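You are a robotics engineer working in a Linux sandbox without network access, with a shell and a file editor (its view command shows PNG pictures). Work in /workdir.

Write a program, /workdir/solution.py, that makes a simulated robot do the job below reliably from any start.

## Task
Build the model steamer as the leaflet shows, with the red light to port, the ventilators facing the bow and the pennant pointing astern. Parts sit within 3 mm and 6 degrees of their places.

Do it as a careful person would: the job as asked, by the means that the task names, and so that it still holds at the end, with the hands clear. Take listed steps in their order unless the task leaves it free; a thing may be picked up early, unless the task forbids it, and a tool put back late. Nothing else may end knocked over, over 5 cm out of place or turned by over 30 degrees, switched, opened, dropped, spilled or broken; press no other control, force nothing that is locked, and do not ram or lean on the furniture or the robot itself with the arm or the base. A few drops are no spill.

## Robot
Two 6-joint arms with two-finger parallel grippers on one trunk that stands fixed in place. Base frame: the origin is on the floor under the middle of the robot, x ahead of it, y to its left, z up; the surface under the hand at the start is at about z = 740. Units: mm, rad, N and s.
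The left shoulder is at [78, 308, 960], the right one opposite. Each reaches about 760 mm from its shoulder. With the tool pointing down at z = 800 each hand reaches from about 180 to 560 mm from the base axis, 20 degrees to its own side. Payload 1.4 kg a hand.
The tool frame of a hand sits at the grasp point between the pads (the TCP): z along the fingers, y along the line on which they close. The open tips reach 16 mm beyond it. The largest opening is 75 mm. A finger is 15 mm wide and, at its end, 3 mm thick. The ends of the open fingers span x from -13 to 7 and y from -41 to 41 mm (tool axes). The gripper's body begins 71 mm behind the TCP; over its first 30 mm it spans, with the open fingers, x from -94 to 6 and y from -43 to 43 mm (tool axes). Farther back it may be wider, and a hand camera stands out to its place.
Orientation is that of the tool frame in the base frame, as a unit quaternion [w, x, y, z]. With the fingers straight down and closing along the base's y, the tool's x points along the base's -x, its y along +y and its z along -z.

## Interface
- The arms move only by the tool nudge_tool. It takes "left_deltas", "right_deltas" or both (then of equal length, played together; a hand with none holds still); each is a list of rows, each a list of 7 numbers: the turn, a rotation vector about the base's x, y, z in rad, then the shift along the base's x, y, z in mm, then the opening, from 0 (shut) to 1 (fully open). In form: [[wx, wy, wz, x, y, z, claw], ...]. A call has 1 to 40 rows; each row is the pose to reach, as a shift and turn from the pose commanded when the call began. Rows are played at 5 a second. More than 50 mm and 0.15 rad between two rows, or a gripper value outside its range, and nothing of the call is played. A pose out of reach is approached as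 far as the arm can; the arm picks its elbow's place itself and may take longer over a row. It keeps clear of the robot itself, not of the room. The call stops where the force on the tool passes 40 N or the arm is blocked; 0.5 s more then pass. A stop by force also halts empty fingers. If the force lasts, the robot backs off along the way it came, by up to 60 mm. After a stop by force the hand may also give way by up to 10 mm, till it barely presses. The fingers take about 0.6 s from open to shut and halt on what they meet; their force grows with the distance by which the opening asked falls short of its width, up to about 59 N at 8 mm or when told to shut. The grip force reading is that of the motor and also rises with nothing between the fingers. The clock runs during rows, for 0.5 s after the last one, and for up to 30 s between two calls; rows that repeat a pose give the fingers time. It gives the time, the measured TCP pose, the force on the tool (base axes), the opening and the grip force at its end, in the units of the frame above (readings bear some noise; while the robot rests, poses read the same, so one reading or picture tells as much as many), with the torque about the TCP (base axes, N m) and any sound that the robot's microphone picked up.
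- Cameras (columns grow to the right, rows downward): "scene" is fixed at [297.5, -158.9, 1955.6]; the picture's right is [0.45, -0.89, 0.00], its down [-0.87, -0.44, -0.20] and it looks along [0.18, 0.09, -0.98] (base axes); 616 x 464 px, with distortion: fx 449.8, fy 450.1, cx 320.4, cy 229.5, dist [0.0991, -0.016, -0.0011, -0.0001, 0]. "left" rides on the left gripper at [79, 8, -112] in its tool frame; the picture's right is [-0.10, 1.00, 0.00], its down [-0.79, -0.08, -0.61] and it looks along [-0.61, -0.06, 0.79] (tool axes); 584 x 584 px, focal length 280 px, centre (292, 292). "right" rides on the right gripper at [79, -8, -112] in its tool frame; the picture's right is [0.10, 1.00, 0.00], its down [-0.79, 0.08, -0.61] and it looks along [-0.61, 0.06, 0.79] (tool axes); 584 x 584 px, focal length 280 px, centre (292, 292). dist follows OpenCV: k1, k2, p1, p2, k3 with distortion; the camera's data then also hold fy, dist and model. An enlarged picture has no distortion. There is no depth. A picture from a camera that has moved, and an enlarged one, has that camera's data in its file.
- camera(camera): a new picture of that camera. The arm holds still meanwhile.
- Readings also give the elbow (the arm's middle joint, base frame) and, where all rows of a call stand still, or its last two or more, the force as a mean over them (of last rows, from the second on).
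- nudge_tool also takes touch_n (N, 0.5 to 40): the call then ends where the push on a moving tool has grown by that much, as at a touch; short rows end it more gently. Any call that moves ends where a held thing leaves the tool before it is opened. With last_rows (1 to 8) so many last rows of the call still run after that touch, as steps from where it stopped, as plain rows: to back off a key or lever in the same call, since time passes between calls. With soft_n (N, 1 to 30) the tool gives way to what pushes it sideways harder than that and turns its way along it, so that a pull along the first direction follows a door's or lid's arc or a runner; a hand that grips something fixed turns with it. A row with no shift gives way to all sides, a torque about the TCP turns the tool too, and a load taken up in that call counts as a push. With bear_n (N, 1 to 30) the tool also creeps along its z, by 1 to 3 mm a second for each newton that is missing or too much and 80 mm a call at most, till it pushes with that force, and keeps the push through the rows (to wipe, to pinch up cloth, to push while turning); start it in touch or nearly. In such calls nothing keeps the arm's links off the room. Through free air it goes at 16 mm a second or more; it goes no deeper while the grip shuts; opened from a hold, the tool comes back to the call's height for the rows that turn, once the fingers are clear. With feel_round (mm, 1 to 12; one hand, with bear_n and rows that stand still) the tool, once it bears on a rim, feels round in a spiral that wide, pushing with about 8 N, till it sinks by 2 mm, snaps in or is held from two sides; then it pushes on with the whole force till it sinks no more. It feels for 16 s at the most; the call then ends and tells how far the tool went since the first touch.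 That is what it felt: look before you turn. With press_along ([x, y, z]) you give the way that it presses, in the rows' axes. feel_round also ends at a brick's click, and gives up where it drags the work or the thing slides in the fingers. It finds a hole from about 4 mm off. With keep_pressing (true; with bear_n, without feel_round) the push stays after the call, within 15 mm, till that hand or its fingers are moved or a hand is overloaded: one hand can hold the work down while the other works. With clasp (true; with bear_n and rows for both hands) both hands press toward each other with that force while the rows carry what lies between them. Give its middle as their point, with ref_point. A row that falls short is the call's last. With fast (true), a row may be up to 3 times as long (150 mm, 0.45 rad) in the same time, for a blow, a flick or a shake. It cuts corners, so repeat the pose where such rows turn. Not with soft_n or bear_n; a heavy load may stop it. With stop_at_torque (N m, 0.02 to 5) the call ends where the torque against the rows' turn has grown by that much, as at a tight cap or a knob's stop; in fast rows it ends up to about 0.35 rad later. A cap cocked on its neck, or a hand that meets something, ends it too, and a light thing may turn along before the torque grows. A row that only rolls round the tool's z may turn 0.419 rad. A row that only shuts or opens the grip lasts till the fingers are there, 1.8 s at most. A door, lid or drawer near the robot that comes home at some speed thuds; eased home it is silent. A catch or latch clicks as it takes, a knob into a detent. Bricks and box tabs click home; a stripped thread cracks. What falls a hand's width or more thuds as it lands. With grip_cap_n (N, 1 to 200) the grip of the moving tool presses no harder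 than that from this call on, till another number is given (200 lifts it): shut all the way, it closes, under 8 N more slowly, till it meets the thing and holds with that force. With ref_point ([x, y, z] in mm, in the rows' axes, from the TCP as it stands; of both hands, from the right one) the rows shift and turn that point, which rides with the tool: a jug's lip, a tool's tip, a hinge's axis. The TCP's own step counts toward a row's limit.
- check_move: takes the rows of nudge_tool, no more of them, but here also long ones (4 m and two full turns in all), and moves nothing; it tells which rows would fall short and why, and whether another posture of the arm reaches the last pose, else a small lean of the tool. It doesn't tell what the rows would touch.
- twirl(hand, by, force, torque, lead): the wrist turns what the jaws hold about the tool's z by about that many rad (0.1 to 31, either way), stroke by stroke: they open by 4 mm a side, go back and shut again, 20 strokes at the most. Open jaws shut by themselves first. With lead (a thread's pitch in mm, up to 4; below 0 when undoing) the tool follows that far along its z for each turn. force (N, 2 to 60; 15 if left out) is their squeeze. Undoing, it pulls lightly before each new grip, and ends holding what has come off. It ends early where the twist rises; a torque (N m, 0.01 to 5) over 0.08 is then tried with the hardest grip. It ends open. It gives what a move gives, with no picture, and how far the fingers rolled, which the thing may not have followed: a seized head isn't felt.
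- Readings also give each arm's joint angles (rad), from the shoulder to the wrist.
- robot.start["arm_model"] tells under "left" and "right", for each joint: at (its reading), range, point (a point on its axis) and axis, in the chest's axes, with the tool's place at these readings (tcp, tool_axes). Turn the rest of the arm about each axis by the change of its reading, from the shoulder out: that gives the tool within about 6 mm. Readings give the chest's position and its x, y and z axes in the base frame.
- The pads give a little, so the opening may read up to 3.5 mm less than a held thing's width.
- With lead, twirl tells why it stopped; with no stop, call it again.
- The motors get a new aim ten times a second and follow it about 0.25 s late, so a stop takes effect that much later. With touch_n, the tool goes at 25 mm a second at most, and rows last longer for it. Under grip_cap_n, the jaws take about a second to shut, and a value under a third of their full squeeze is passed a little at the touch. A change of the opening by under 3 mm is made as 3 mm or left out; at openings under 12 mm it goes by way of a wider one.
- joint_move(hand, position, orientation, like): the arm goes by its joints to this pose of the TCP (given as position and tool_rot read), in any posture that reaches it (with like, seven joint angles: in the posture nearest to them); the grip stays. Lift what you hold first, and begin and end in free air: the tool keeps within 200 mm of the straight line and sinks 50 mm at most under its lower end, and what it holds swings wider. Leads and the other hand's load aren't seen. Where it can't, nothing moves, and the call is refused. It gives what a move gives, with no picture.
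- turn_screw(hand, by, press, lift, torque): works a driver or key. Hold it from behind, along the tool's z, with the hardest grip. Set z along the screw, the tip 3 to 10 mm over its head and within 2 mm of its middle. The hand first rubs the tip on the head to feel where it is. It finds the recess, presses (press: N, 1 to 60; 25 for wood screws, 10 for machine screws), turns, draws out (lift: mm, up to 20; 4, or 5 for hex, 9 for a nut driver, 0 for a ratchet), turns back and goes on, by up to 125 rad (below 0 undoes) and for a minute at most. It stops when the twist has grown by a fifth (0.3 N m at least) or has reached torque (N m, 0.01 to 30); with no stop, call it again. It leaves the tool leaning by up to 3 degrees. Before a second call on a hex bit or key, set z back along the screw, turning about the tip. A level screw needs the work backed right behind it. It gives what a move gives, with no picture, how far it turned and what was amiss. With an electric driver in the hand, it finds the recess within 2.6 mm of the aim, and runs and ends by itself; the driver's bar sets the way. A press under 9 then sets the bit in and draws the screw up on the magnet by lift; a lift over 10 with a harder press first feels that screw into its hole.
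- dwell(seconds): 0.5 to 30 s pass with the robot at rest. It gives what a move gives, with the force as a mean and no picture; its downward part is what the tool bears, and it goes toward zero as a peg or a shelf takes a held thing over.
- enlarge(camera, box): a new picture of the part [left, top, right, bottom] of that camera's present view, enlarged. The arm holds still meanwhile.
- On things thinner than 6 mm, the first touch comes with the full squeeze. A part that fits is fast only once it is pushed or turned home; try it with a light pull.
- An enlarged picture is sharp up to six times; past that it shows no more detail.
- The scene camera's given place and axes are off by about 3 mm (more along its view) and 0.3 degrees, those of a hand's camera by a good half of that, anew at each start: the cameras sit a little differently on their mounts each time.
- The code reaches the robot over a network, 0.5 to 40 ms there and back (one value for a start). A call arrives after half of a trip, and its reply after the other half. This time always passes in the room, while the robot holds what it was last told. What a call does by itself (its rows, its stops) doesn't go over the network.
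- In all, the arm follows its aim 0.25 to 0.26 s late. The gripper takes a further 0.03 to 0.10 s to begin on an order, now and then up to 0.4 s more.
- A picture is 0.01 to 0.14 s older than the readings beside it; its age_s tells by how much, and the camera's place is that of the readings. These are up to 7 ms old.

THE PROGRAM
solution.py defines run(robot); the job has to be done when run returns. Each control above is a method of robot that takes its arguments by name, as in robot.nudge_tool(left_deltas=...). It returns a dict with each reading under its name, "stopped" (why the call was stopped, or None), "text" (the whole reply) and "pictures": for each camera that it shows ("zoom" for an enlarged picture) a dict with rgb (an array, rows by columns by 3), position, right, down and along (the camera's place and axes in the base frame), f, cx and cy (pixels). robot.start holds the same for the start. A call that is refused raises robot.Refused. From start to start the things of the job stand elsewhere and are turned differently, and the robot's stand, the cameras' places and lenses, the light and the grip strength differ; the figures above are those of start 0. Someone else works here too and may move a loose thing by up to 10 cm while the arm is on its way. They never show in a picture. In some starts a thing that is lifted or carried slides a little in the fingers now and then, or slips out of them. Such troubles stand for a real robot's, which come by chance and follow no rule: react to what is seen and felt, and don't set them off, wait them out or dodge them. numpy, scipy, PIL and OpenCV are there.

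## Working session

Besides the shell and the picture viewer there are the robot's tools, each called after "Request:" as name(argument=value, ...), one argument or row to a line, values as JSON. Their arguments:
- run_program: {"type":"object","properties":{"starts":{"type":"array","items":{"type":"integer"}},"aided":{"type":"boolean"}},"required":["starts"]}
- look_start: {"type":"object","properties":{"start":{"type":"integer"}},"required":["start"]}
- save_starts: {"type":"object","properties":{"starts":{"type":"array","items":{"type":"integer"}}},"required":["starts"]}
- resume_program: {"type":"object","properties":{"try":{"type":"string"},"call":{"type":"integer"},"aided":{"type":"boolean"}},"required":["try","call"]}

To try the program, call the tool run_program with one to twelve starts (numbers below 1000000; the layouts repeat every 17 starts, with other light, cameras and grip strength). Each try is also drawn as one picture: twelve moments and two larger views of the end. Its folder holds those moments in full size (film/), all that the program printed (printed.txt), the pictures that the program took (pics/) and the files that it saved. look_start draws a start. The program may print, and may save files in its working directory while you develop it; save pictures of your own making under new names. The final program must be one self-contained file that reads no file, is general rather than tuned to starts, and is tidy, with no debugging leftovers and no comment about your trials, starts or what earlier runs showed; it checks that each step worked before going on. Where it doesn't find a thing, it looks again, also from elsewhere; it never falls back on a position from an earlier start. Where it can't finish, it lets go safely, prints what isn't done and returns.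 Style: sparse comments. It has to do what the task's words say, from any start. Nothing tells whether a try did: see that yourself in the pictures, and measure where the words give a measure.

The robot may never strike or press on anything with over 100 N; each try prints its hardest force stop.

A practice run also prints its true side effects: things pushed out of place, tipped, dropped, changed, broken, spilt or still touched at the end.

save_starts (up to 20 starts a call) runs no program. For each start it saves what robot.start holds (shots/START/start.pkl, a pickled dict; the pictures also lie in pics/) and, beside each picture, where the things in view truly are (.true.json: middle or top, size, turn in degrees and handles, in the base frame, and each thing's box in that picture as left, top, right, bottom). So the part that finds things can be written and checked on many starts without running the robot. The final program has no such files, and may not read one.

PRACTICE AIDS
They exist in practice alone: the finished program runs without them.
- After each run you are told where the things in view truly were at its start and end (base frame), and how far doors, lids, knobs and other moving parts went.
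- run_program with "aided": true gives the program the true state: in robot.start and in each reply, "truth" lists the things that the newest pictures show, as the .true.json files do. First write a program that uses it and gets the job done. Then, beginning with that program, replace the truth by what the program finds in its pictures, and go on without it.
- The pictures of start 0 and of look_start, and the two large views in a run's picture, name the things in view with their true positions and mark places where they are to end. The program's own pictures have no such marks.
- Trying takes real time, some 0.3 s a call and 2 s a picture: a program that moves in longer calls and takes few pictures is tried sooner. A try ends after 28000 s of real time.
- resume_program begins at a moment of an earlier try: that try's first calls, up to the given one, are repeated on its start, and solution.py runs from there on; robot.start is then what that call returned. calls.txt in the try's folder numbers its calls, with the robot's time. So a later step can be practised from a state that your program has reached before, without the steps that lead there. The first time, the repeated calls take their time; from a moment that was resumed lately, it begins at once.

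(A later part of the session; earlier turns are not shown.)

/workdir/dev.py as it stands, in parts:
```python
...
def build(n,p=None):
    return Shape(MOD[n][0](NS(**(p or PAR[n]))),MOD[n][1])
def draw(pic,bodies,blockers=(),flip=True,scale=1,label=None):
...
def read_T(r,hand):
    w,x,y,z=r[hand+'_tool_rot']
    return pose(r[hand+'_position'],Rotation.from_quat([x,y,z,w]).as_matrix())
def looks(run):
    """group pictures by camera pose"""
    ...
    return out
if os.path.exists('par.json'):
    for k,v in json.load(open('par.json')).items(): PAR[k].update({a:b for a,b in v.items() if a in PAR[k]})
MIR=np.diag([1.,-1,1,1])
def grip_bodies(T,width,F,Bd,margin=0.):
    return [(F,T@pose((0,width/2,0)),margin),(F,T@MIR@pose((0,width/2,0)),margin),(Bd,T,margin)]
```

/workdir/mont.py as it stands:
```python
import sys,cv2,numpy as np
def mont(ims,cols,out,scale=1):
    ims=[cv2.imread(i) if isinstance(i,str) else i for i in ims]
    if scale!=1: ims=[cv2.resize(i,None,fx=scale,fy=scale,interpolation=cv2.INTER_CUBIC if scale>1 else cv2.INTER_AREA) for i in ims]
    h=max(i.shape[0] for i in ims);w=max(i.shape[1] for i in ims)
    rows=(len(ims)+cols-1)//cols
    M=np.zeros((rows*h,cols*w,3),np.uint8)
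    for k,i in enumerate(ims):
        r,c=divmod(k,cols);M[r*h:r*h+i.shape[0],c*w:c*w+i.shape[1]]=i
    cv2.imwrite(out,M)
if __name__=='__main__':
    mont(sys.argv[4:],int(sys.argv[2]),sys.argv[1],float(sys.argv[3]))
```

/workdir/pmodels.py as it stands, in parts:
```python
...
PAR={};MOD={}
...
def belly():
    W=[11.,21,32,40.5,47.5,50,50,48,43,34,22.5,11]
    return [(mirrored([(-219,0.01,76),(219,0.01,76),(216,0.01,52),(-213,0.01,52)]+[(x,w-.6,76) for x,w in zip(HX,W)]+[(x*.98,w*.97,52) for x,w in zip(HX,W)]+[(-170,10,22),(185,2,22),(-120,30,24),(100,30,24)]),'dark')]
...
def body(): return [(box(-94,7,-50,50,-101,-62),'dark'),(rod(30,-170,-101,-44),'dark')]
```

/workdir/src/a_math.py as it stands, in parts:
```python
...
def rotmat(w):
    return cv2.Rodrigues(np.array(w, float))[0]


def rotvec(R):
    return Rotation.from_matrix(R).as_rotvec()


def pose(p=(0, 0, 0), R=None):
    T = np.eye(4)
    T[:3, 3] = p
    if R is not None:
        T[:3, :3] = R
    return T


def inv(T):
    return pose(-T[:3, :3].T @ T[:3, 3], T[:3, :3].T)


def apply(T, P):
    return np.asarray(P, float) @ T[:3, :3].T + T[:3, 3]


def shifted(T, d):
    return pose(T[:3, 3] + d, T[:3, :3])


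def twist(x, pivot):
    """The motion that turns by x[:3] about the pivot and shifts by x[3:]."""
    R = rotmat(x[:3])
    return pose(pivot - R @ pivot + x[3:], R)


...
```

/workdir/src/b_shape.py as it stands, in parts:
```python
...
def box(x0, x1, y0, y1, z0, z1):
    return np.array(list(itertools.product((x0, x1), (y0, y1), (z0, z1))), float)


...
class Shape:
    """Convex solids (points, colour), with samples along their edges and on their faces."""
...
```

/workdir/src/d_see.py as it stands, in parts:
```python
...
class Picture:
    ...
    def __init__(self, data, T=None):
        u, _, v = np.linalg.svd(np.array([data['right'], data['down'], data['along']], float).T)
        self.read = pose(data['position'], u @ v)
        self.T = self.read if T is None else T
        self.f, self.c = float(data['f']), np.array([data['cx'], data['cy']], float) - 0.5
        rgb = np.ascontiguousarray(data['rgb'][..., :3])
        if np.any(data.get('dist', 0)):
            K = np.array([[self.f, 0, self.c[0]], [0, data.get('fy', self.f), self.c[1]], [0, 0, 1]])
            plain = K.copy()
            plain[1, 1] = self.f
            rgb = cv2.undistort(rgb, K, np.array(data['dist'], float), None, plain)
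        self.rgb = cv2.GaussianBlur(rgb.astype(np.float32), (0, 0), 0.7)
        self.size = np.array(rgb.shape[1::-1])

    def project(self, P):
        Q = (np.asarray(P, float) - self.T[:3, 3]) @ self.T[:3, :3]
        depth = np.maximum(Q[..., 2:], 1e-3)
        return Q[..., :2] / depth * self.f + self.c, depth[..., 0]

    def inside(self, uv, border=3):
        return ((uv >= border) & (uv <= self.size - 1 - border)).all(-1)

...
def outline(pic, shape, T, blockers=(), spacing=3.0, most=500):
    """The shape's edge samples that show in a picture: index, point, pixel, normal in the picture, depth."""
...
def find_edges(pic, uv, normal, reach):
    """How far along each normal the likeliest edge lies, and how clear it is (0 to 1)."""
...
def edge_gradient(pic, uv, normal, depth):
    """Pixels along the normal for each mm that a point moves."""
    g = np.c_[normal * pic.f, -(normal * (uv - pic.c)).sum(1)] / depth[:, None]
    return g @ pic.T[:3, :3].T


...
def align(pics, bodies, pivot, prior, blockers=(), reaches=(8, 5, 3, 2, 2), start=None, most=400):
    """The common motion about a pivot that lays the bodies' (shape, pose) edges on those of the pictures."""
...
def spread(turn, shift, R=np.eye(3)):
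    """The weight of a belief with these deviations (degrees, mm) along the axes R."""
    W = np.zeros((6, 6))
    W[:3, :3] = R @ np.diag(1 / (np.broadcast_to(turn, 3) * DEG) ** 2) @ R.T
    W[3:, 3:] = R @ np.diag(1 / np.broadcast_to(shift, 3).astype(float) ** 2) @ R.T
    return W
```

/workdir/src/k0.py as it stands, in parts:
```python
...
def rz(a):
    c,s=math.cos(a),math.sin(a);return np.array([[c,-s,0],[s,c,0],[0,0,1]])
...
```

View /workdir/v/a.png

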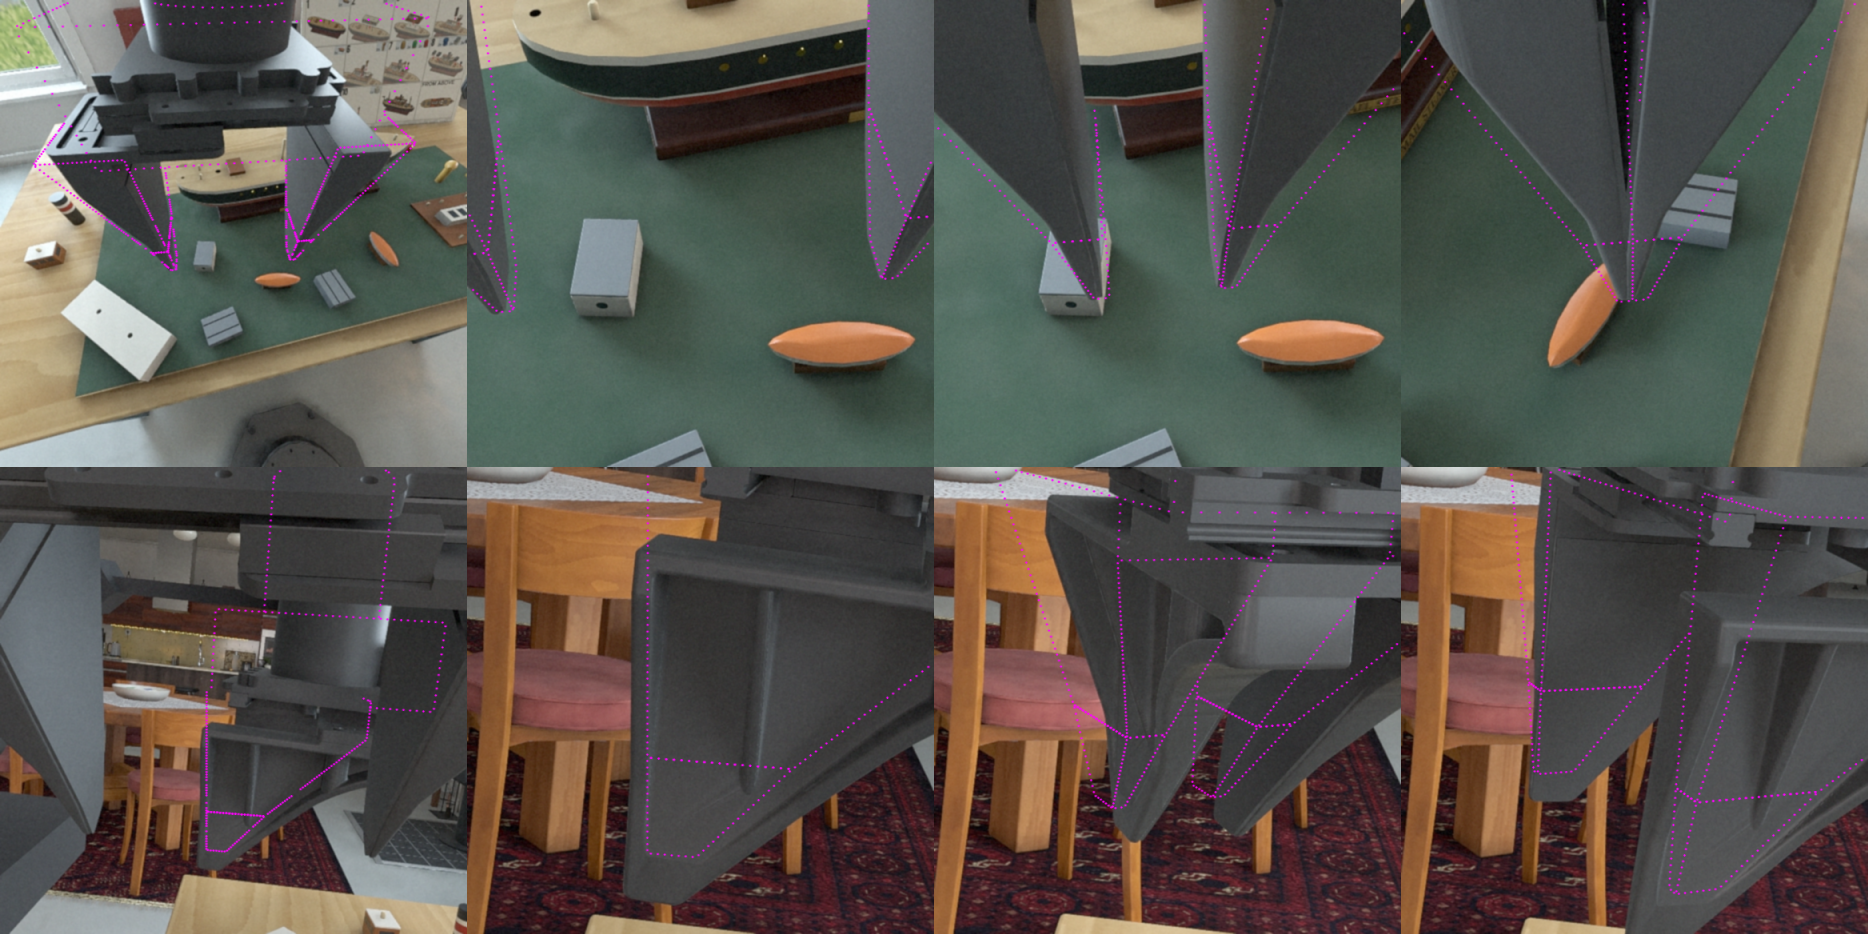

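```bash
cd /workdir; cat > ba.py <<'E'
from dev import *
class Var:
    def __init__(s,T,prior,pivot=None): s.T=T;s.T0=T.copy();s.prior=prior;s.x=np.zeros(6);s.pivot=T[:3,3].copy() if pivot is None else pivot
def adjust(views,free,reaches,fixed=(),verbose=True,psig=3.):
    """views: list of (camVar,pics,[(model,Var,local T)],blockers(fn or list)); free: model names"""
    for reach in reaches:
        names={m for v in views for m,_,_ in v[2]}
        S={m:build(m) for m in names};dV={};off={};n=0
        for m in free:
            ks=[k for k in PAR[m] if (m,k) not in fixed]
            dV[m]=(ks,np.stack([(np.vstack([p for p,_ in MOD[m][0](NS(**{**PAR[m],k:PAR[m][k]+.01}))])-S[m].points)/.01 for k in ks],-1));off[m]=n;n+=len(ks)
        npar=n;vs={}
        for v in views:
            for x in [v[0]]+[b[1] for b in v[2]]:
                if id(x) not in vs: vs[id(x)]=(x,n);n+=6
        blocks=[]
        for cv,pics,bodies,blk in views:
            bs=[(S[m],x.T@l,0.) for m,x,l in bodies];bl=blk(cv) if callable(blk) else blk
            for pic in pics:
                pic.T=cv.T@inv(pics[0].read)@pic.read
                for k,(m,x,l) in enumerate(bodies):
                    s,T,_=bs[k];c,dep=pic.project(apply(T,s.centre))
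                    if dep>s.radius and not pic.inside(c,-1.5*s.radius*pic.f/(dep-s.radius)): continue
                    i,P,uv,nm,d=outline(pic,s,T,[*bs[:k],*bs[k+1:],*bl],most=700)
                    if not len(i): continue
                    o,cl=find_edges(pic,uv,nm,reach);g=edge_gradient(pic,uv,nm,d)
                    J=[np.cross(P-x.pivot-x.x[3:],g),g,-np.cross(P-cv.pivot-cv.x[3:],g),-g];idx=[vs[id(x)][1]+np.arange(6),vs[id(cv)][1]+np.arange(6)]
                    if m in dV:
                        D=dV[m][1];e=s.ends[i];t=s.share[i][:,:,None]
                        J.append(np.einsum('ni,nik->nk',g@T[:3,:3],D[e[:,0]]*(1-t)+D[e[:,1]]*t));idx.append(off[m]+np.arange(D.shape[2]))
                    blocks.append((np.hstack(J),np.concatenate(idx),o,cl,np.hypot(.15+.12*reach,.05*pic.f/d),m))
        st=np.zeros(n)
        for width in (4,3,2,1.5):
            H=np.zeros((n,n));b=np.zeros(n);sup={}
            for J,idx,o,cl,noise,m in blocks:
                r=(o-J@st[idx])/noise;w=.25*cl/noise**2/(1+(r/width)**2)**2
                H[np.ix_(idx,idx)]+=J.T@(J*w[:,None]);b[idx]+=J.T@(w*o);sup.setdefault(m,[]).append(cl*np.exp(-.5*(r/1.5)**2))
            H[np.arange(npar),np.arange(npar)]+=1/psig**2*5
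            for x,k in vs.values(): H[k:k+6,k:k+6]+=x.prior;b[k:k+6]-=x.prior@x.x
            st=np.linalg.solve(H,b)
        for m in free:
            for j,k in enumerate(dV[m][0]): PAR[m][k]+=float(st[off[m]+j])
        for x,k in vs.values():
            x.x=np.r_[rotvec(rotmat(st[k:k+3])@rotmat(x.x[:3])),x.x[3:]+st[k+3:k+6]];x.T=twist(x.x,x.pivot)@x.T0
    for cv,pics,_,_ in views:
        for pic in pics: pic.T=cv.T@inv(pics[0].read)@pic.read
    if verbose:
        for m in free: print(m,f'sup {np.concatenate(sup[m]).mean():.2f}',' '.join(f'{k}={v:.2f}' for k,v in PAR[m].items()))
def savepar(): json.dump(PAR,open('par.json','w'))
E
cat > t8.py <<'E'
from ba import *
L=looks('runs/006_start0')
mount=Var(np.eye(4),spread(.01,.01));views=[]
cam=None
for li in (2,3,5,6,8):
    l=L[li];T=read_T(l.r,'left');w=l.r['left_grip_width']
    if cam is None: cam=Var(inv(T)@l.pics[0].read,spread(.2,1.5))
    views.append((cam,l.pics,[('finger',mount,pose((0,w/2,0))),('finger',mount,MIR@pose((0,w/2,0)))],[(Shape([(box(-94,7,-50,50,-101,-70),'d')],5),np.eye(4),0)]))
F=build('finger');ims=[]
for li,ps in ((1,(3,)),(4,(3,)),(7,(3,))):
    l=L[li];T=read_T(l.r,'left');w=l.r['left_grip_width']
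    pics=[l.pics[k] for k in ps];C=inv(T)@pics[0].read
    C=shifted(C,[-2,0,-8.5]);pics[0].T=C
    bodies=[(F,pose((0,w/2,0))),(F,MIR@pose((0,w/2,0)))]
    f=align(pics,bodies,np.zeros(3),spread(1,5),reaches=(20,14,10,6,4))
    views.append((Var(inv(f.move)@C,spread(1.5,5),np.zeros(3)),pics,[('finger',mount,b[1]) for b in bodies],[]))
PAR['finger'].update(tt=2,tk=6,zk=-5,tb=26,tb0=26,zb=-60)
adjust(views,['finger'],(14,10,8,6,4,3,3),fixed=[('finger','zt')])
print(cam.x)
F=build('finger')
ims=[draw(v[1][-1 if k else 0],[(F,b[2]) for b in v[2]]) for k,v in enumerate(views)]
mont(ims,4,'v/a.png',.8);savepar()
E
python3 t8.py
```

```text
finger sup 0.38 x1=6.71 x0=-5.16 zt=16.00 tt=2.86 y0=0.01 zk=-2.61 xk1=7.18 xk0=-20.22 tk=4.43 yk=0.05 zb=-60.46 xb1=9.14 xb0=-60.94 zb0=-50.17 tb=25.28 yb=2.86 tb0=28.58
[ 0.   -0.    0.   -0.47 -0.34  2.  ]
```

View /workdir/v/a.png

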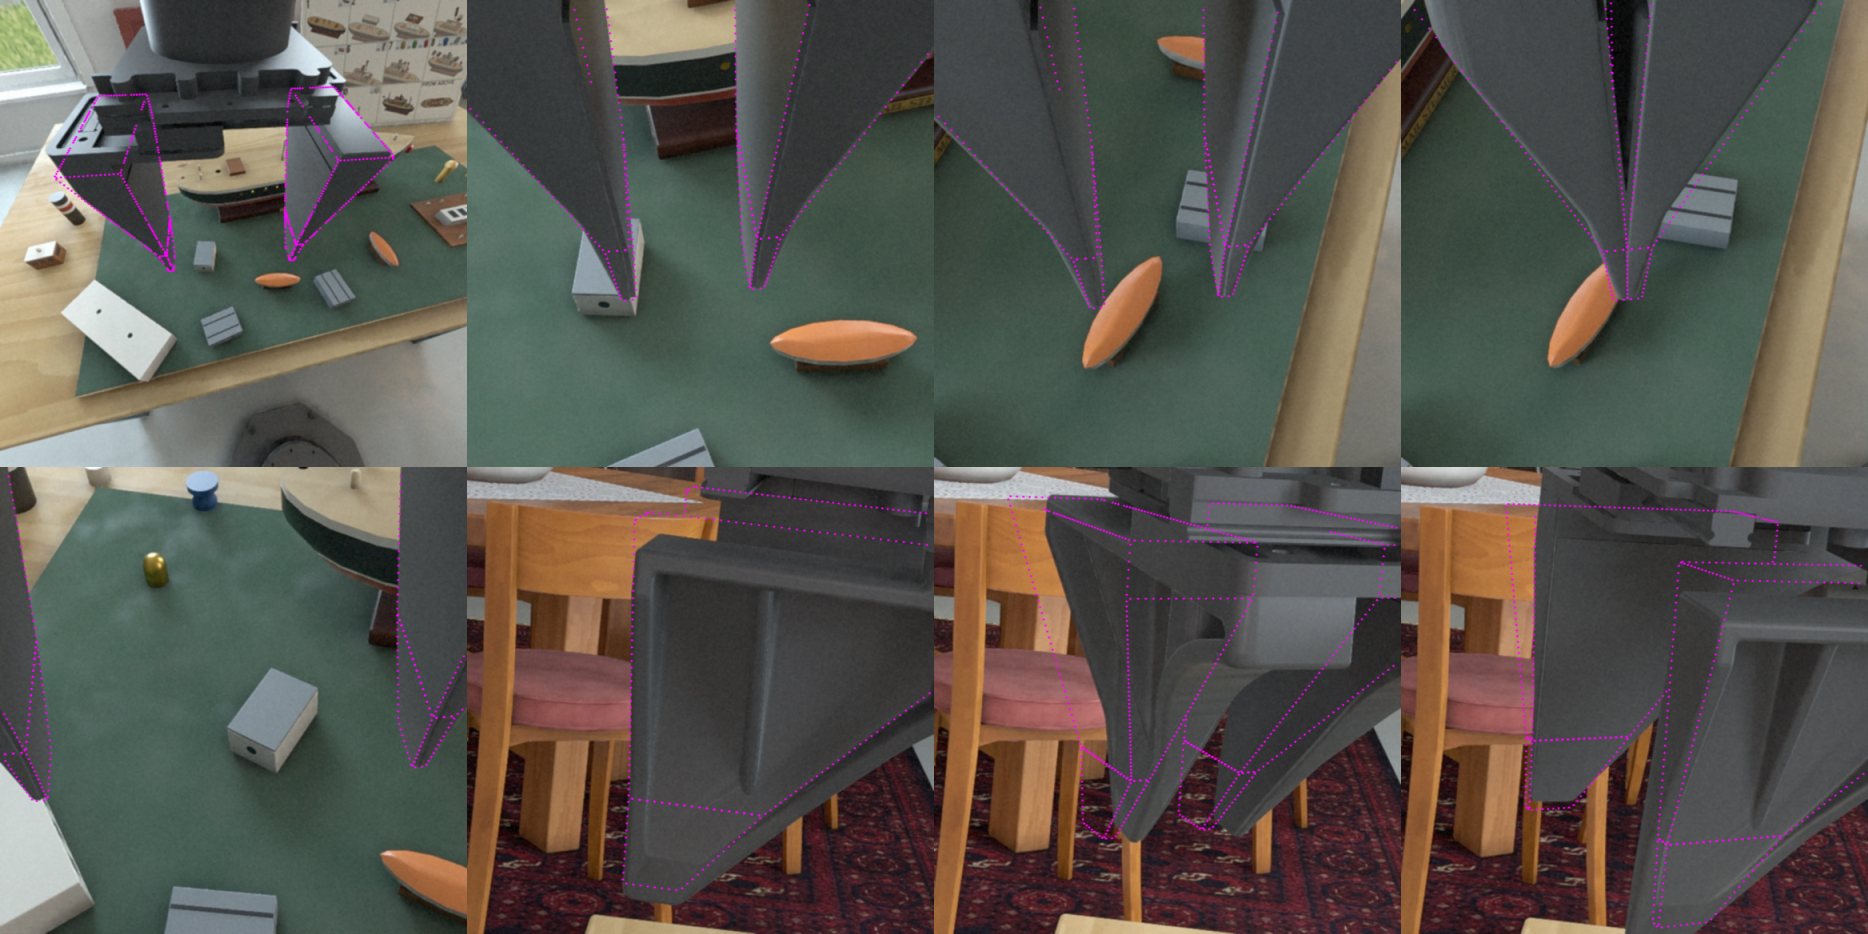

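```bash
cd /workdir; cat > t9.py <<'E'
from ba import *
W=pose((580,-80,750),rz(-90*DEG))
F=build('finger');Bd=Shape(body(),5);B=Shape(belly(),5)
tr=json.load(open('shots/0/pics/000_scene.true.json'))['things']
nm={'long saloon':'saloon','boat deck':'deck','wheelhouse':'wheelhouse','stern cabin':'cabin','funnel':'funnel','brass binnacle':'binnacle','capstan':'capstan','red side light':'light','green side light':'light','cowl ventilator':'vent','lifeboat':'boat','hatch cover':'hatch','foremast':'foremast'}
parts=[(nm[t['name']],pose((*t['centre'][:2],t['foot_top_z'][0]),rz(t['yaw']*DEG))) for t in tr]
parts+=[('mainmast',pose((340,-360,750))),('flag',pose((340,-410,750),rz(-90*DEG))),('barrel',pose((664,309,740)))]
S={m:build(m) for m in PAR}
LL=looks('runs/004_start0')+looks('runs/006_start0')[9:]+looks('runs/003_start0') if os.path.exists('runs/003_start0/log.pkl') else looks('runs/004_start0')+looks('runs/006_start0')[9:]
big=[(S['room'],W)]+[(S[m],T) for m,T in parts if m in('saloon','deck','hatch','cabin','funnel','wheelhouse','boat')]
out=[]
for l in LL:
    T=read_T(l.r,l.cam);p=l.pics[0];blk=grip_bodies(T,l.r[l.cam+'_grip_width'],F,Bd,2)+[(B,W,0)]
    piv=p.T[:3,3]
    best=None
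    for st in ([0]*6,):
        f=align([p],big,T[:3,3],spread(2,5),blk,reaches=(20,14,10,7,5,3,2),start=st,most=300)
        if best is None or f.support>best.support: best=f
    l.C=inv(best.move)@p.read;g=gap(T,inv(best.move)@T)
    print(l.cam[0],p.file[-13:-9],f'{best.support:.2f}',best.count,g[:3]/DEG,g[3:],end=' || ' if len(out)%2==0 else '\n')
    out.append(l)
pickle.dump((parts,[l.C for l in out]),open('cal0.pkl','wb'))
E
time python3 t9.py
```

```text
l /002 0.23 635 [ 1.14 -2.38  0.26] [-12.71  -4.68 -10.4 ] || l /006 0.25 1112 [-1.01 -2.09 -5.67] [-6.2  17.9  -0.32]
l /009 0.18 719 [ 3.56 -3.25 -1.25] [-7.34 -0.34  0.07] || r 013_ 0.58 622 [-0.81 -3.03 -0.98] [ 1.16 -1.72  3.32]
r 017_ 0.50 562 [ 0.26 -4.3  -0.56] [-2.32 -5.38  0.22] || r 020_ 0.59 684 [-0.4  -3.21 -1.25] [ 0.42 -4.75  1.85]
l /024 0.20 1091 [-0.6  -2.05 -0.39] [-6.18 -1.13 -8.86] || l /028 0.41 522 [ 1.5   4.54 -5.12] [-2.02 -0.03  0.66]
l /031 0.35 643 [ 1.23  6.08 -6.57] [ 9.84 -3.58 -0.19] || l /032 0.29 232 [ 2.08  1.01 -6.37] [ 2.94 -4.72 -4.37]
l /035 0.24 631 [ 2.98  0.15 -2.61] [-1.41 -0.49 -1.16] || l /039 0.16 1100 [ 0.67  1.06 -3.07] [-5.61 -3.   12.18]
l /042 0.15 1107 [-0.45  0.83 -1.56] [ 2.19 10.06  1.13] || l /046 0.21 799 [ 0.56  0.56 -0.07] [4.38 7.22 7.6 ]
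l /050 0.53 505 [ 1.14  4.1  -5.89] [-6.13 -0.05 -1.46] || l /053 0.54 584 [ 2.8   3.46 -5.34] [-2.4  -4.13 -4.4 ]
l /057 0.17 1383 [-1.03 -1.33 -2.68] [ 2.59  2.46 -5.88] || l /061 0.18 679 [-1.5  -1.04 -1.13] [-8.25 14.77  0.8 ]
l /064 0.14 763 [-2.29  2.99 -2.86] [ 3.95 11.57  1.06] || l /068 0.18 931 [-0.34  1.51 -1.81] [ 5.99 -1.24 -3.66]
l /071 0.12 565 [-1.85  0.42 -1.33] [-1.57 11.23  4.13] || l /075 0.10 421 [-1.63  1.31 -2.04] [1.78 5.75 1.2 ]
r 078_ 0.42 600 [-0.04 -2.79 -0.73] [-1.15 -1.5   2.02] || r 082_ 0.41 508 [-0.97 -1.72 -1.23] [-0.53 -0.47  4.5 ]
r 085_ 0.33 216 [-0.28 -1.74 -2.32] [-1.51 -4.17  7.67] || r 089_ 0.20 771 [-0.3   0.99  2.54] [ 2.05 -2.88  1.6 ]
l /092 0.21 761 [ 3.95 -1.35 -2.03] [-4.67  3.7  -1.2 ] || l /097 0.20 741 [ 2.04  2.32 -2.06] [ 4.72 -0.83 -1.9 ]
l /100 0.18 1349 [ 0.71 -1.27 -3.4 ] [-3.12  3.93  0.75] || l /104 0.32 625 [ 3.47  1.15 -5.02] [0.24 4.07 8.12]
l /107 0.26 882 [ 4.04 -0.68 -2.46] [-1.65 -5.63 -1.52] || l /108 0.07 707 [ 0.89 -0.91 -0.74] [-3.74 -0.34 -1.09]
l /111 0.19 1322 [-0.29 -0.81 -2.63] [ 1.33  3.9  -5.1 ] || r 114_ 0.77 132 [ 0.19 -3.13 -1.34] [-5.34 -0.67 -0.71]
r 121_ 0.46 556 [-0.57 -3.05 -0.86] [-2.74 -4.02 -0.87] || r 124_ 0.76 157 [ 0.14 -3.05 -1.4 ] [-3.74 -0.16 -1.62]
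r 131_ 0.49 514 [-0.43 -2.76 -0.94] [-0.56 -4.67  2.37] || r 134_ 0.28 924 [-2.47 -1.25 -0.21] [ 1.21 12.44 -2.12]
r 138_ 0.58 559 [ 1.61 -3.04 -1.15] [0.6  3.5  1.91] || r 141_ 0.35 1155 [-1.35  0.11 -1.18] [11.61 13.58 -3.69]
r 144_ 0.22 1010 [ 2.86 -2.92  1.66] [ 1.33 -9.83 -9.8 ] || r 148_ 0.26 651 [-0.29 -0.77 -0.33] [  7.81   5.01 -12.5 ]
r 151_ 0.19 1081 [ 1.72 -0.76  1.1 ] [ 3.46  0.23 -7.97] || r 154_ 0.20 809 [-0.84 -0.22  0.56] [ 0.9   2.91 -1.26]
r 158_ 0.24 465 [0.78 2.23 0.2 ] [12.53 -1.94 -0.4 ] || r 161_ 0.63 805 [-0.12 -3.64 -1.39] [ 1.52 -1.68  0.1 ]
l /164 0.23 951 [-0.61 -1.47  0.33] [-8.24 -0.43 -8.48] || l /168 0.22 678 [ 3.17  6.08 -0.85] [15.09 -3.33 -0.58]
l /171 0.31 560 [ 2.82  4.39 -4.03] [-2.33 -2.29 -2.69] || r 174_ 0.18 658 [-1.44  1.39 -0.27] [-0.47  4.77 10.02]
r 178_ 0.25 423 [-1.13  0.13 -0.45] [-3.    8.07 -0.24] || r 181_ 0.21 744 [-0.71 -1.9   1.77] [ 4.2  -3.13  8.24]
r 184_ 0.16 607 [-0.69  2.03 -0.41] [ 0.04  1.71 15.84] || r 188_ 0.48 403 [-2.88 -2.75 -1.46] [-5.9   0.29  5.71]
r 191_ 0.17 676 [0.73 2.08 0.01] [10.71 -4.6  -8.55] || r 194_ 0.18 718 [-1.11  0.7  -0.73] [-3.21  4.75  7.73]
r 198_ 0.21 580 [0.92 2.56 0.97] [12.63 -3.26 -0.17] || r 201_ 0.62 793 [-0.13 -3.68 -1.45] [ 1.53 -1.5   0.12]
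r 204_ 0.16 670 [-0.79  0.24  1.41] [-4.67 -0.33  7.84] || r 207_ 0.24 574 [ 0.46 -2.26 -1.97] [ -2.     6.28 -12.96]
r 211_ 0.30 750 [-1.34 -1.99  0.95] [ 5.64 -1.22  4.19] || r 214_ 0.25 677 [ 2.42 -0.46 -2.97] [  7.17  -5.59 -11.85]
r 217_ 0.54 392 [-1.72 -3.1  -1.11] [-3.21 -7.1   3.58] || r 220_ 0.60 555 [-1.55 -3.4  -1.45] [ 0.53 -3.15  2.17]
r 224_ 0.33 723 [ 1.46  0.81 -0.89] [ 13.62 -16.08   6.78] || r 227_ 0.34 288 [ 0.28  0.9  -1.55] [ 1.86 -4.48 -2.8 ]
r 230_ 0.20 736 [-1.24 -1.3   3.31] [ 5.03 -5.44 11.51] || r 233_ 0.50 527 [ 0.74 -3.09 -1.32] [-0.57  0.45  2.42]
r 237_ 0.65 976 [ 0.47 -2.9  -1.1 ] [-1.48  0.41  1.87] || r 240_ 0.09 275 [-1.43  0.18 -2.41] [-2.56  2.23  6.2 ]
r /241 0.07 350 [ 1.53  1.4  -0.66] [ 0.73 -1.64  4.57] || r 243_ 0.48 602 [ 0.8  -1.01 -1.48] [-8.93  1.38 -4.02]
r 246_ 0.60 892 [ 1.48 -1.97 -0.97] [-3.94  1.65 -0.05] || r 249_ 0.41 244 [ 1.59 -0.94 -1.39] [-1.6  -0.89 -1.32]
l /252 0.15 1059 [ 0.44  1.62 -0.58] [ 7.    7.77 -2.78] || l /256 0.11 716 [ 0.99  2.39 -0.43] [-1.89 -9.44  5.52]
l /259 0.13 230 [-1.69 -1.19 -0.53] [-2.6   2.73 -0.5 ] || r 062_ 0.18 939 [0.87 0.42 0.99] [ 5.64 -0.42  0.48]
r 067_ 0.50 713 [ 0.91 -2.61 -1.37] [-0.41  4.18  2.14] || r 077_ 0.60 642 [ 1.15 -3.58 -1.43] [-1.42  4.92  1.95]
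l /088 0.20 1034 [ 1.31  1.29 -0.09] [0.01 8.15 7.84] || l /094 0.16 1111 [1.19 0.82 1.09] [ 4.08  1.98 -3.54]
l /098 0.14 1616 [ 0.69  0.33 -0.61] [ 0.81  1.51 -5.44] || l /103 0.19 792 [-1.26  0.79 -3.35] [-0.04  4.67  2.21]
real	0m15.982s
user	0m14.991s
sys	0m1.039s
```

```bash
cd /workdir; cat >> src/d_see.py <<'E'

def edge_maps(pic, slack):
    """For eight directions of the normal: how much of such an edge lies within slack pixels."""
    if slack not in pic.maps:
        gx, gy = (cv2.Sobel(pic.rgb, cv2.CV_32F, *d, scale=0.25) for d in ((1, 0), (0, 1)))
        xx, yy, xy = (gx * gx).sum(2), (gy * gy).sum(2), (gx * gy).sum(2)
        clear = np.clip((np.sqrt((xx + yy) / (pic.rgb.mean(2) + 30)) - 0.5) / 1.8, 0, 1)
        angle = np.arctan2(2 * xy, xx - yy)
        disc = cv2.getStructuringElement(cv2.MORPH_ELLIPSE, (slack | 1, slack | 1))
        maps = []
        for k in range(8):
            m = clear * np.clip((np.cos(angle - k * math.pi / 4) - 0.55) / 0.35, 0, 1)
            m = cv2.GaussianBlur(cv2.dilate(m, disc), (0, 0), 0.4 * slack)
            maps.append(m - 0.6 * cv2.blur(m, (10 * slack + 1,) * 2))
        pic.maps[slack] = np.array(maps)
    return pic.maps[slack]


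def direction_bins(normal):
    return np.round(np.arctan2(normal[:, 1], normal[:, 0]) / (math.pi / 8)).astype(int) % 8


def best_turns(pic, bodies, pivot, blockers, span, keep=4):
    """Turns of the bodies about a pivot, within span degrees, that match the picture best."""
    found = [outline(pic, s, T, [*[(*b, 0.0) for b in bodies if b[1] is not T], *blockers], 6.0, 200) for s, T in bodies]
    P, bins = np.vstack([f[1] for f in found]), direction_bins(np.vstack([f[3] for f in found]))
    if len(P) < 20:
        return [np.zeros(3)]
    steps = np.linspace(-span, span, 15) * DEG
    turns = np.array(list(itertools.product(steps, repeat=3)))
    maps = edge_maps(pic, 5)
    scores = []
    for some in np.array_split(turns, 15):
        uv = pic.project((P - pivot) @ Rotation.from_rotvec(some).as_matrix().transpose(0, 2, 1) + pivot)[0]
        u, v = np.clip(uv + 0.5, 0, pic.size - 1).astype(int).transpose(2, 0, 1)
        scores.append((maps[bins, v, u] * pic.inside(uv)).sum(1))
    best = []
    for i in np.argsort(-np.concatenate(scores))[:300]:
        if len(best) < keep and all(norm(turns[i] - t) > 2.5 * DEG for t in best):
            best.append(turns[i])
    return best

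E
sed -i 's/        self.size = np.array(rgb.shape\[1::-1\])/&\n        self.maps = {}/' src/d_see.py
python3 - <<'E'
s=open('t9.py').read()
s=s.replace("for st in ([0]*6,):","for w in best_turns(p,big,T[:3,3],blk,9):\n        st=np.r_[w,0,0,0]").replace("reaches=(20,14,10,7,5,3,2)","reaches=(10,7,5,3,2)").replace("spread(2,5)","spread(4,5)")
s=s.replace("g[:3]/DEG,g[3:]","np.round(g[:3]@T[:3,:3]/DEG,1),np.round(g[3:],1)").replace("len(out)%2==0","len(out)%3<2").replace("    out.append(l)","    p.maps={};out.append(l)")
open('t9.py','w').write(s)
E
time python3 t9.py
```

```text
l /002 0.60 687 [0.1 3.8 5.5] [ 0.3 -2.8 -2.1] || l /006 0.72 1064 [-3.3 -1.1  7.1] [ 2.4  7.2 -1.1] || l /009 0.68 699 [-3.1  2.7  6.7] [ 4.   0.3 -0.7]
r 013_ 0.58 622 [-1.6 -2.7  0.9] [ 1.1 -1.7  3.3] || r 017_ 0.61 592 [ 2.8 -2.3  1.4] [-1.1 -2.6  2.8] || r 020_ 0.60 683 [ 0.4 -3.2  1.3] [ 0.3 -4.8  1.8]
l /024 0.57 772 [1.9 3.3 5.9] [ 2.2 -9.9 -5.2] || l /028 0.63 523 [-3.5  1.   6.9] [-2.   0.3 -4.2] || l /031 0.51 661 [0.  1.6 6.5] [-4.8 -2.9 -5.4]
l /032 0.29 237 [2.9 1.9 7.8] [-2.7 -9.9 -3.3] || l /035 0.73 586 [-0.8  3.9  6.1] [ 4.   3.4 -3.4] || l /039 0.66 1184 [-3.2 -1.9  7.2] [ 3.6  7.2 -3.1]
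l /042 0.60 1101 [-3.6  1.3  6.7] [ 1.1  2.2 -2.2] || l /046 0.59 1015 [0.9 3.1 6.1] [-1.1 -9.4 -5.9] || l /050 0.60 517 [-5.6  1.6  6.5] [-3.1 -4.6 -4.6]
l /053 0.59 603 [-1.2  6.1  6.8] [ 1.2 -5.  -3. ] || l /057 0.58 1277 [0.  3.6 5.9] [ 0.7 -1.3 -3.6] || l /061 0.56 713 [-2.4 -0.9  6.9] [-2.5  5.2 -0.8]
l /064 0.51 773 [-3.8  1.9  6.7] [-2.4 -4.2 -4.6] || l /068 0.37 1081 [-0.2  2.   6.3] [-2.7 -3.8 -2.8] || l /071 0.52 610 [-3.5  1.1  6.9] [-1.3  3.7 -3.8]
l /075 0.21 680 [-3.1 10.6 -4.1] [ 2.2 -3.4  0.1] || r 078_ 0.47 591 [-2.2 -2.   1.8] [-1.7 -3.2  3. ] || r 082_ 0.38 515 [ 2.3 -2.5  0. ] [-2.9 -1.   1. ]
r 085_ 0.53 235 [-0.1 -4.7  1. ] [ 0.8 -1.6  5.1] || r 089_ 0.48 720 [0.2 2.3 1.1] [-14.8   0.7 -11.3] || l /092 0.77 788 [-2.2  3.5  6.3] [ 7.   6.7 -2.8]
l /097 0.49 861 [-3.  -4.1  6.5] [ 3.8  4.4 -1.4] || l /100 0.71 1348 [-3.8  0.6  6.6] [ 2.1  5.4 -4.5] || l /104 0.74 614 [-1.4  3.7  6.5] [ 5.4  4.3 -1.9]
l /107 0.71 950 [-2.3 -2.6  7.1] [ 6.9  9.  -1.3] || l /108 0.54 758 [-1.5 -3.4  6.8] [ 4.7  9.2 -2.9] || l /111 0.67 1285 [-3.8  0.9  6.6] [ 3.5  3.8 -1.7]
r 114_ 0.77 132 [ 2.2 -0.1  2.8] [-5.9 -0.4 -0.2] || r 121_ 0.49 559 [ 1.5 -2.7  1. ] [-2.7 -1.6  1.8] || r 124_ 0.76 160 [ 2.3 -0.3  2.9] [-5.1 -0.8 -0.2]
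r 131_ 0.49 519 [ 0.7 -2.8  0.9] [-0.7 -4.   2.5] || r 134_ 0.72 888 [-3.  -1.9  1. ] [-0.2  3.4  2.8] || r 138_ 0.58 560 [ 0.8 -3.3  1.3] [0.5 3.5 1.9]
r 141_ 0.68 1163 [-0.9 -2.8  1.2] [0.3 5.4 2.8] || r 144_ 0.77 964 [-3.1  0.2  2.2] [-4.9 11.1  2.9] || r 148_ 0.65 640 [ 0.4 -3.2  0.9] [-0.9  6.9  5.5]
r 151_ 0.63 1124 [-1.5 -2.9  1. ] [-1.1  6.9 -1.1] || r 154_ 0.65 792 [-2.6 -1.7  1.5] [0.4 4.6 7.5] || r 158_ 0.58 493 [ 3.3 -1.5  0.4] [-1.8 -4.1  5.4]
r 161_ 0.63 806 [-0.1 -3.7  1.3] [ 1.4 -1.8 -0. ] || l /164 0.58 1124 [1.1 3.3 5.8] [ 0.5 -8.5 -4.9] || l /168 0.46 677 [-4.   1.9  6.5] [0.7 1.6 0.2]
l /171 0.49 579 [-1.5  5.6  6.8] [-2.9 -4.8 -4.6] || r 174_ 0.59 711 [-2.1 -2.7  1.1] [0.4 0.3 6.4] || r 178_ 0.58 453 [ 3.3 -1.3  0.7] [-0.8 -5.2  4.5]
r 181_ 0.64 746 [ 0.5 -3.6  1.5] [ 0.7 -3.6  2.1] || r 184_ 0.58 626 [-2.  -3.1  1.4] [-0.3 -0.6  6.2] || r 188_ 0.56 400 [ 5.  -0.4  0.9] [-6.3 -1.7 -0.4]
r 191_ 0.63 635 [ 0.7 -3.9  1.2] [-0.6 -6.3  0.9] || r 194_ 0.59 698 [-2.5 -1.9  1.9] [0.5 2.7 7.6] || r 198_ 0.57 599 [ 3.  -1.8  0.1] [-1.7 -3.6  5.9]
r 201_ 0.63 795 [-0.1 -3.7  1.4] [ 1.4 -1.5  0.1] || r 204_ 0.56 675 [-1.5 -3.4  2.2] [0.3 7.  5.9] || r 207_ 0.57 552 [ 3.4 -1.3  0. ] [-2.8 -6.3  5.8]
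r 211_ 0.66 732 [ 0.5 -3.4  1.5] [ 1.4 -3.   2.2] || r 214_ 0.57 666 [-1.4 -3.1  1. ] [-0.5 -3.8  5.6] || r 217_ 0.56 399 [ 4.5 -2.   1.5] [-5.5 -3.4 -6. ]
r 220_ 0.59 554 [ 1.2 -3.5  1.7] [ 0.3 -3.3  1.9] || r 224_ 0.62 667 [-1.5 -3.2  1.1] [ 0.4 -4.7  2. ] || r 227_ 0.58 324 [ 2.7 -3.4  2. ] [-2.7 -5.  -2.7]
r 230_ 0.64 759 [ 0.5 -3.7  1.5] [ 1.2 -4.4 -0.5] || r 233_ 0.55 512 [-2.3 -1.   2. ] [0.9 0.  3.8] || r 237_ 0.65 981 [ 1.9 -2.4  0.6] [-1.4  0.4  1.8]
r 240_ 0.18 251 [ 3.1 -5.7  3.8] [ 6.1 -5.7 -3.2] || r /241 0.09 393 [-7.7  0.9 10. ] [-0.6 -3.5 -0.9] || r 243_ 0.49 590 [-1.1  0.6  1.5] [-5.1 -2.2 -4.1]
r 246_ 0.60 892 [ 0.6 -2.4  0.9] [-4.   1.6  0. ] || r 249_ 0.42 172 [-1.5  1.2  1.9] [-2.2 -1.1  4.4] || l /252 0.71 1061 [-0.8  3.9  6.1] [ 2.   1.7 -7. ]
l /256 0.42 745 [-3.  -1.   6.8] [-5.1  5.9  0.6] || l /259 0.46 220 [-3.9  2.1  7.4] [-1.8 -2.5 -8.5] || r 062_ 0.44 987 [-2.6 -1.2  2.3] [-0.3  3.4  3.4]
r 067_ 0.60 691 [-1.9 -2.2  2.7] [-1.8  4.7  4.9] || r 077_ 0.60 640 [-2.5 -0.9  3. ] [-1.6  5.1  2.5] || l /088 0.42 994 [-1.5  6.   6.8] [ 5.1  2.8 -1.5]
l /094 0.63 1121 [2.  3.6 5.4] [ 4.4  1.7 -4.3] || l /098 0.62 1610 [-3.3  2.   7.2] [ 5.3  6.8 -5.5] || l /103 0.34 814 [-4.4  2.4  8.5] [ 0.1 -0.5 -0.7]
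real	0m48.086s
user	0m47.419s
sys	0m0.698s
```

```bash
cd /workdir; cat > t10.py <<'E'
from ba import *
W=pose((580,-80,750),rz(-90*DEG))
F=build('finger');Bd=Shape(body(),5);B=Shape(belly(),5)
parts,Cs=pickle.load(open('cal0.pkl','rb'))
LL=looks('runs/004_start0')+looks('runs/006_start0')[9:]
room=Var(W,spread(.001,.001))
pv=[(m,Var(T,spread((.02,.02,2) if 'mast' not in m and m!='flag' else (1,1,2),(.3,.3,.01) if m!='barrel' else (5,5,.01)))) for m,T in parts]
I=np.eye(4);views=[];keep=[]
for l,C in zip(LL,Cs):
    if l.pics[0].file[-13:-9] in('/075','089_','240_','/241','/032'): continue
    M=inv(l.pics[0].read)@read_T(l.r,l.cam);w=l.r[l.cam+'_grip_width']
    cv=Var(C,spread(3,10),(C@M)[:3,3])
    views.append((cv,l.pics,[('room',room,I)]+[(m,v,I) for m,v in pv],lambda cv,M=M,w=w:grip_bodies(cv.T@M,w,F,Bd,2.5)+[(B,W,0)]));keep.append(l)
sv=[]
for s,o in ((0,(0,0,0)),(3,(0,0,0)),(8,(50,100,0))):
    l=looks(f'runs/006_start{s}')[0];C=shifted(l.pics[0].read,-np.array(o))
    for p in l.pics:p.T=C
    f=align(l.pics[1:7],[(build('room'),W)],C[:3,3],spread(.3,4),[(B,W,0)],reaches=(14,10,7,5,3))
    cv=Var(C,spread(.3,4));cv.T=inv(f.move)@C;cv.x=gap(C,cv.T)
    sv.append((cv,l.pics[1:7],[('room',room,I)]+([(m,v,I) for m,v in pv] if s==0 else []),[(B,W,0)]))
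free=[m for m in PAR if m!='finger']
fixed=[('saloon','l'),('saloon','w'),('saloon','h'),('deck','l'),('deck','w'),('room','inset')]
t=time.time()
adjust(views+sv,free,(12,9,7,5,4,3,2),fixed)
print(time.time()-t)
savepar()
pickle.dump(([(m,v.T) for m,v in pv],{l.pics[0].file:v[0].T for l,v in zip(keep,views)}),open('cal1.pkl','wb'))
print([(m,v.x[3:5].round(1).tolist()) for m,v in pv]);print([v[0].x for v in sv])
E
time python3 t10.py
```

```text
room sup 0.66 dz=84.60 xs=-220.26 xb=220.01 w0=11.04 w1=20.87 w2=31.56 w3=39.67 w4=47.22 w5=50.09 w6=50.10 w7=47.99 w8=42.53 w9=33.03 w10=21.63 w11=10.11 band=6.39 h1=-208.19 h2=-148.12 h3=144.86 r1=2.95 r2=4.91 ca=-118.20 cf=107.89 cl=27.12 cw=37.99 chh=6.59 pa=-34.91 pf=25.10 pr=2.79 ph=39.23 pc=0.96 sx=-178.05 sy=11.79 sr=2.34 sh=8.44 bx=177.87 br=1.97 bh=11.66 stl=317.21 stw=88.21 sth=11.54 stx=0.19 mx0=-378.76 mx1=379.00 my0=-264.08 my1=63.70 rx0=209.85 rx1=350.15 ry0=-255.12 ry1=-224.90 rh=19.93 inset=1.00
saloon sup 0.82 l=150.00 w=56.00 h=28.00 hx=29.98 hr=3.04 wp=19.99 ww=9.68 w0=12.26 w1=20.83
deck sup 0.75 l=170.00 w=98.00 t=4.72 c0=-66.11 c1=36.03 cw=26.00 ch=19.71 fx=14.00 fr=4.98 fh=16.10 s0=-52.11 sp=18.02 sl=11.68 sw=15.76 b0=-61.03 b1=-32.97 by=38.04 br=2.04 bh=7.14 vx=21.99 vy=38.06 vr=3.10 vh=10.04 lx=72.03 ly=41.06 lr=2.58 lh=8.04 wx=63.01 wy=12.02 wr=2.61 wh=10.01
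wheelhouse sup 0.62 l=29.77 w=43.76 h=28.01 t=29.98 pr=2.90 ph=7.86 w0=14.68 w1=24.07 wp=13.02 ww=10.11 wl=18.21
cabin sup 0.72 l=27.92 w=43.79 h=20.11 t=21.94 pr=2.81 pz=11.59
hatch sup 0.78 l=33.95 w=45.87 h=15.71 bx=8.02 bw=2.08 bl=44.97
funnel sup 0.75 r=12.89 h=67.89 z0=35.71 z1=41.04 z2=50.73 z3=56.07
binnacle sup 0.55 r=7.41 z0=12.71 r1=6.08 z1=17.79 r2=4.08 z2=19.92 r3=2.69 z3=19.59 h=20.00
capstan sup 0.60 r0=8.94 z0=3.10 r1=6.91 z1=9.00 r2=8.00 z2=14.07 r=11.02 h=18.92
light sup 0.68 r=6.45 z0=2.95 z1=14.92 r1=3.04 h=19.00
barrel sup 0.70 r=9.04 h=15.91 hr=3.61
vent sup 0.70 r=6.31 h=31.23 cz=35.07 x0=-6.94 r0=2.71 x1=-7.10 r1=3.09 x2=-1.55 r2=7.73 x3=7.99 r3=8.95 mr=8.90 pitch=-0.34
boat sup 0.73 bl=41.72 bw=12.79 bh=9.29 l=32.96 g=18.83 top=24.54 tip=20.91 w0=10.09 w1=9.46 w2=7.79 w3=5.38 w4=2.98 mid=0.92 mz=12.65 ml=31.26 low=0.57 lz=7.79 ll=26.47
foremast sup 0.63 r=5.11 z0=107.86 z1=107.89 cr=7.06 tr=3.58 h=152.87
mainmast sup 0.60 r=4.79 z0=99.61 tr=2.92 h=144.84
flag sup 0.69 r=3.14 h=74.44 z0=57.27 z1=77.44 zt=68.26 l=35.60 t=0.01
42.91797733306885
[('saloon', [0.1, -0.2]), ('deck', [0.1, -0.1]), ('wheelhouse', [0.5, -0.1]), ('cabin', [0.0, 0.0]), ('funnel', [-0.4, -0.2]), ('binnacle', [-0.1, 0.1]), ('capstan', [-0.2, -0.1]), ('light', [-0.3, -0.1]), ('vent', [0.1, -0.0]), ('boat', [0.1, 0.1]), ('hatch', [0.1, -0.0]), ('light', [-0.3, -0.2]), ('vent', [0.1, -0.0]), ('boat', [-0.1, 0.2]), ('hatch', [0.0, 0.1]), ('foremast', [-0.0, 0.0]), ('mainmast', [0.2, -0.4]), ('flag', [0.3, -0.3]), ('barrel', [-0.2, -1.2])]
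[array([-0.  ,  0.  , -0.  ,  3.12,  1.8 ,  6.11]), array([ 0.  , -0.01, -0.  , -3.25, -0.87,  0.33]), array([-0.  , -0.  ,  0.  , -0.87,  1.22, -1.44])]
real	0m50.036s
user	0m54.483s
sys	0m0.991s
```

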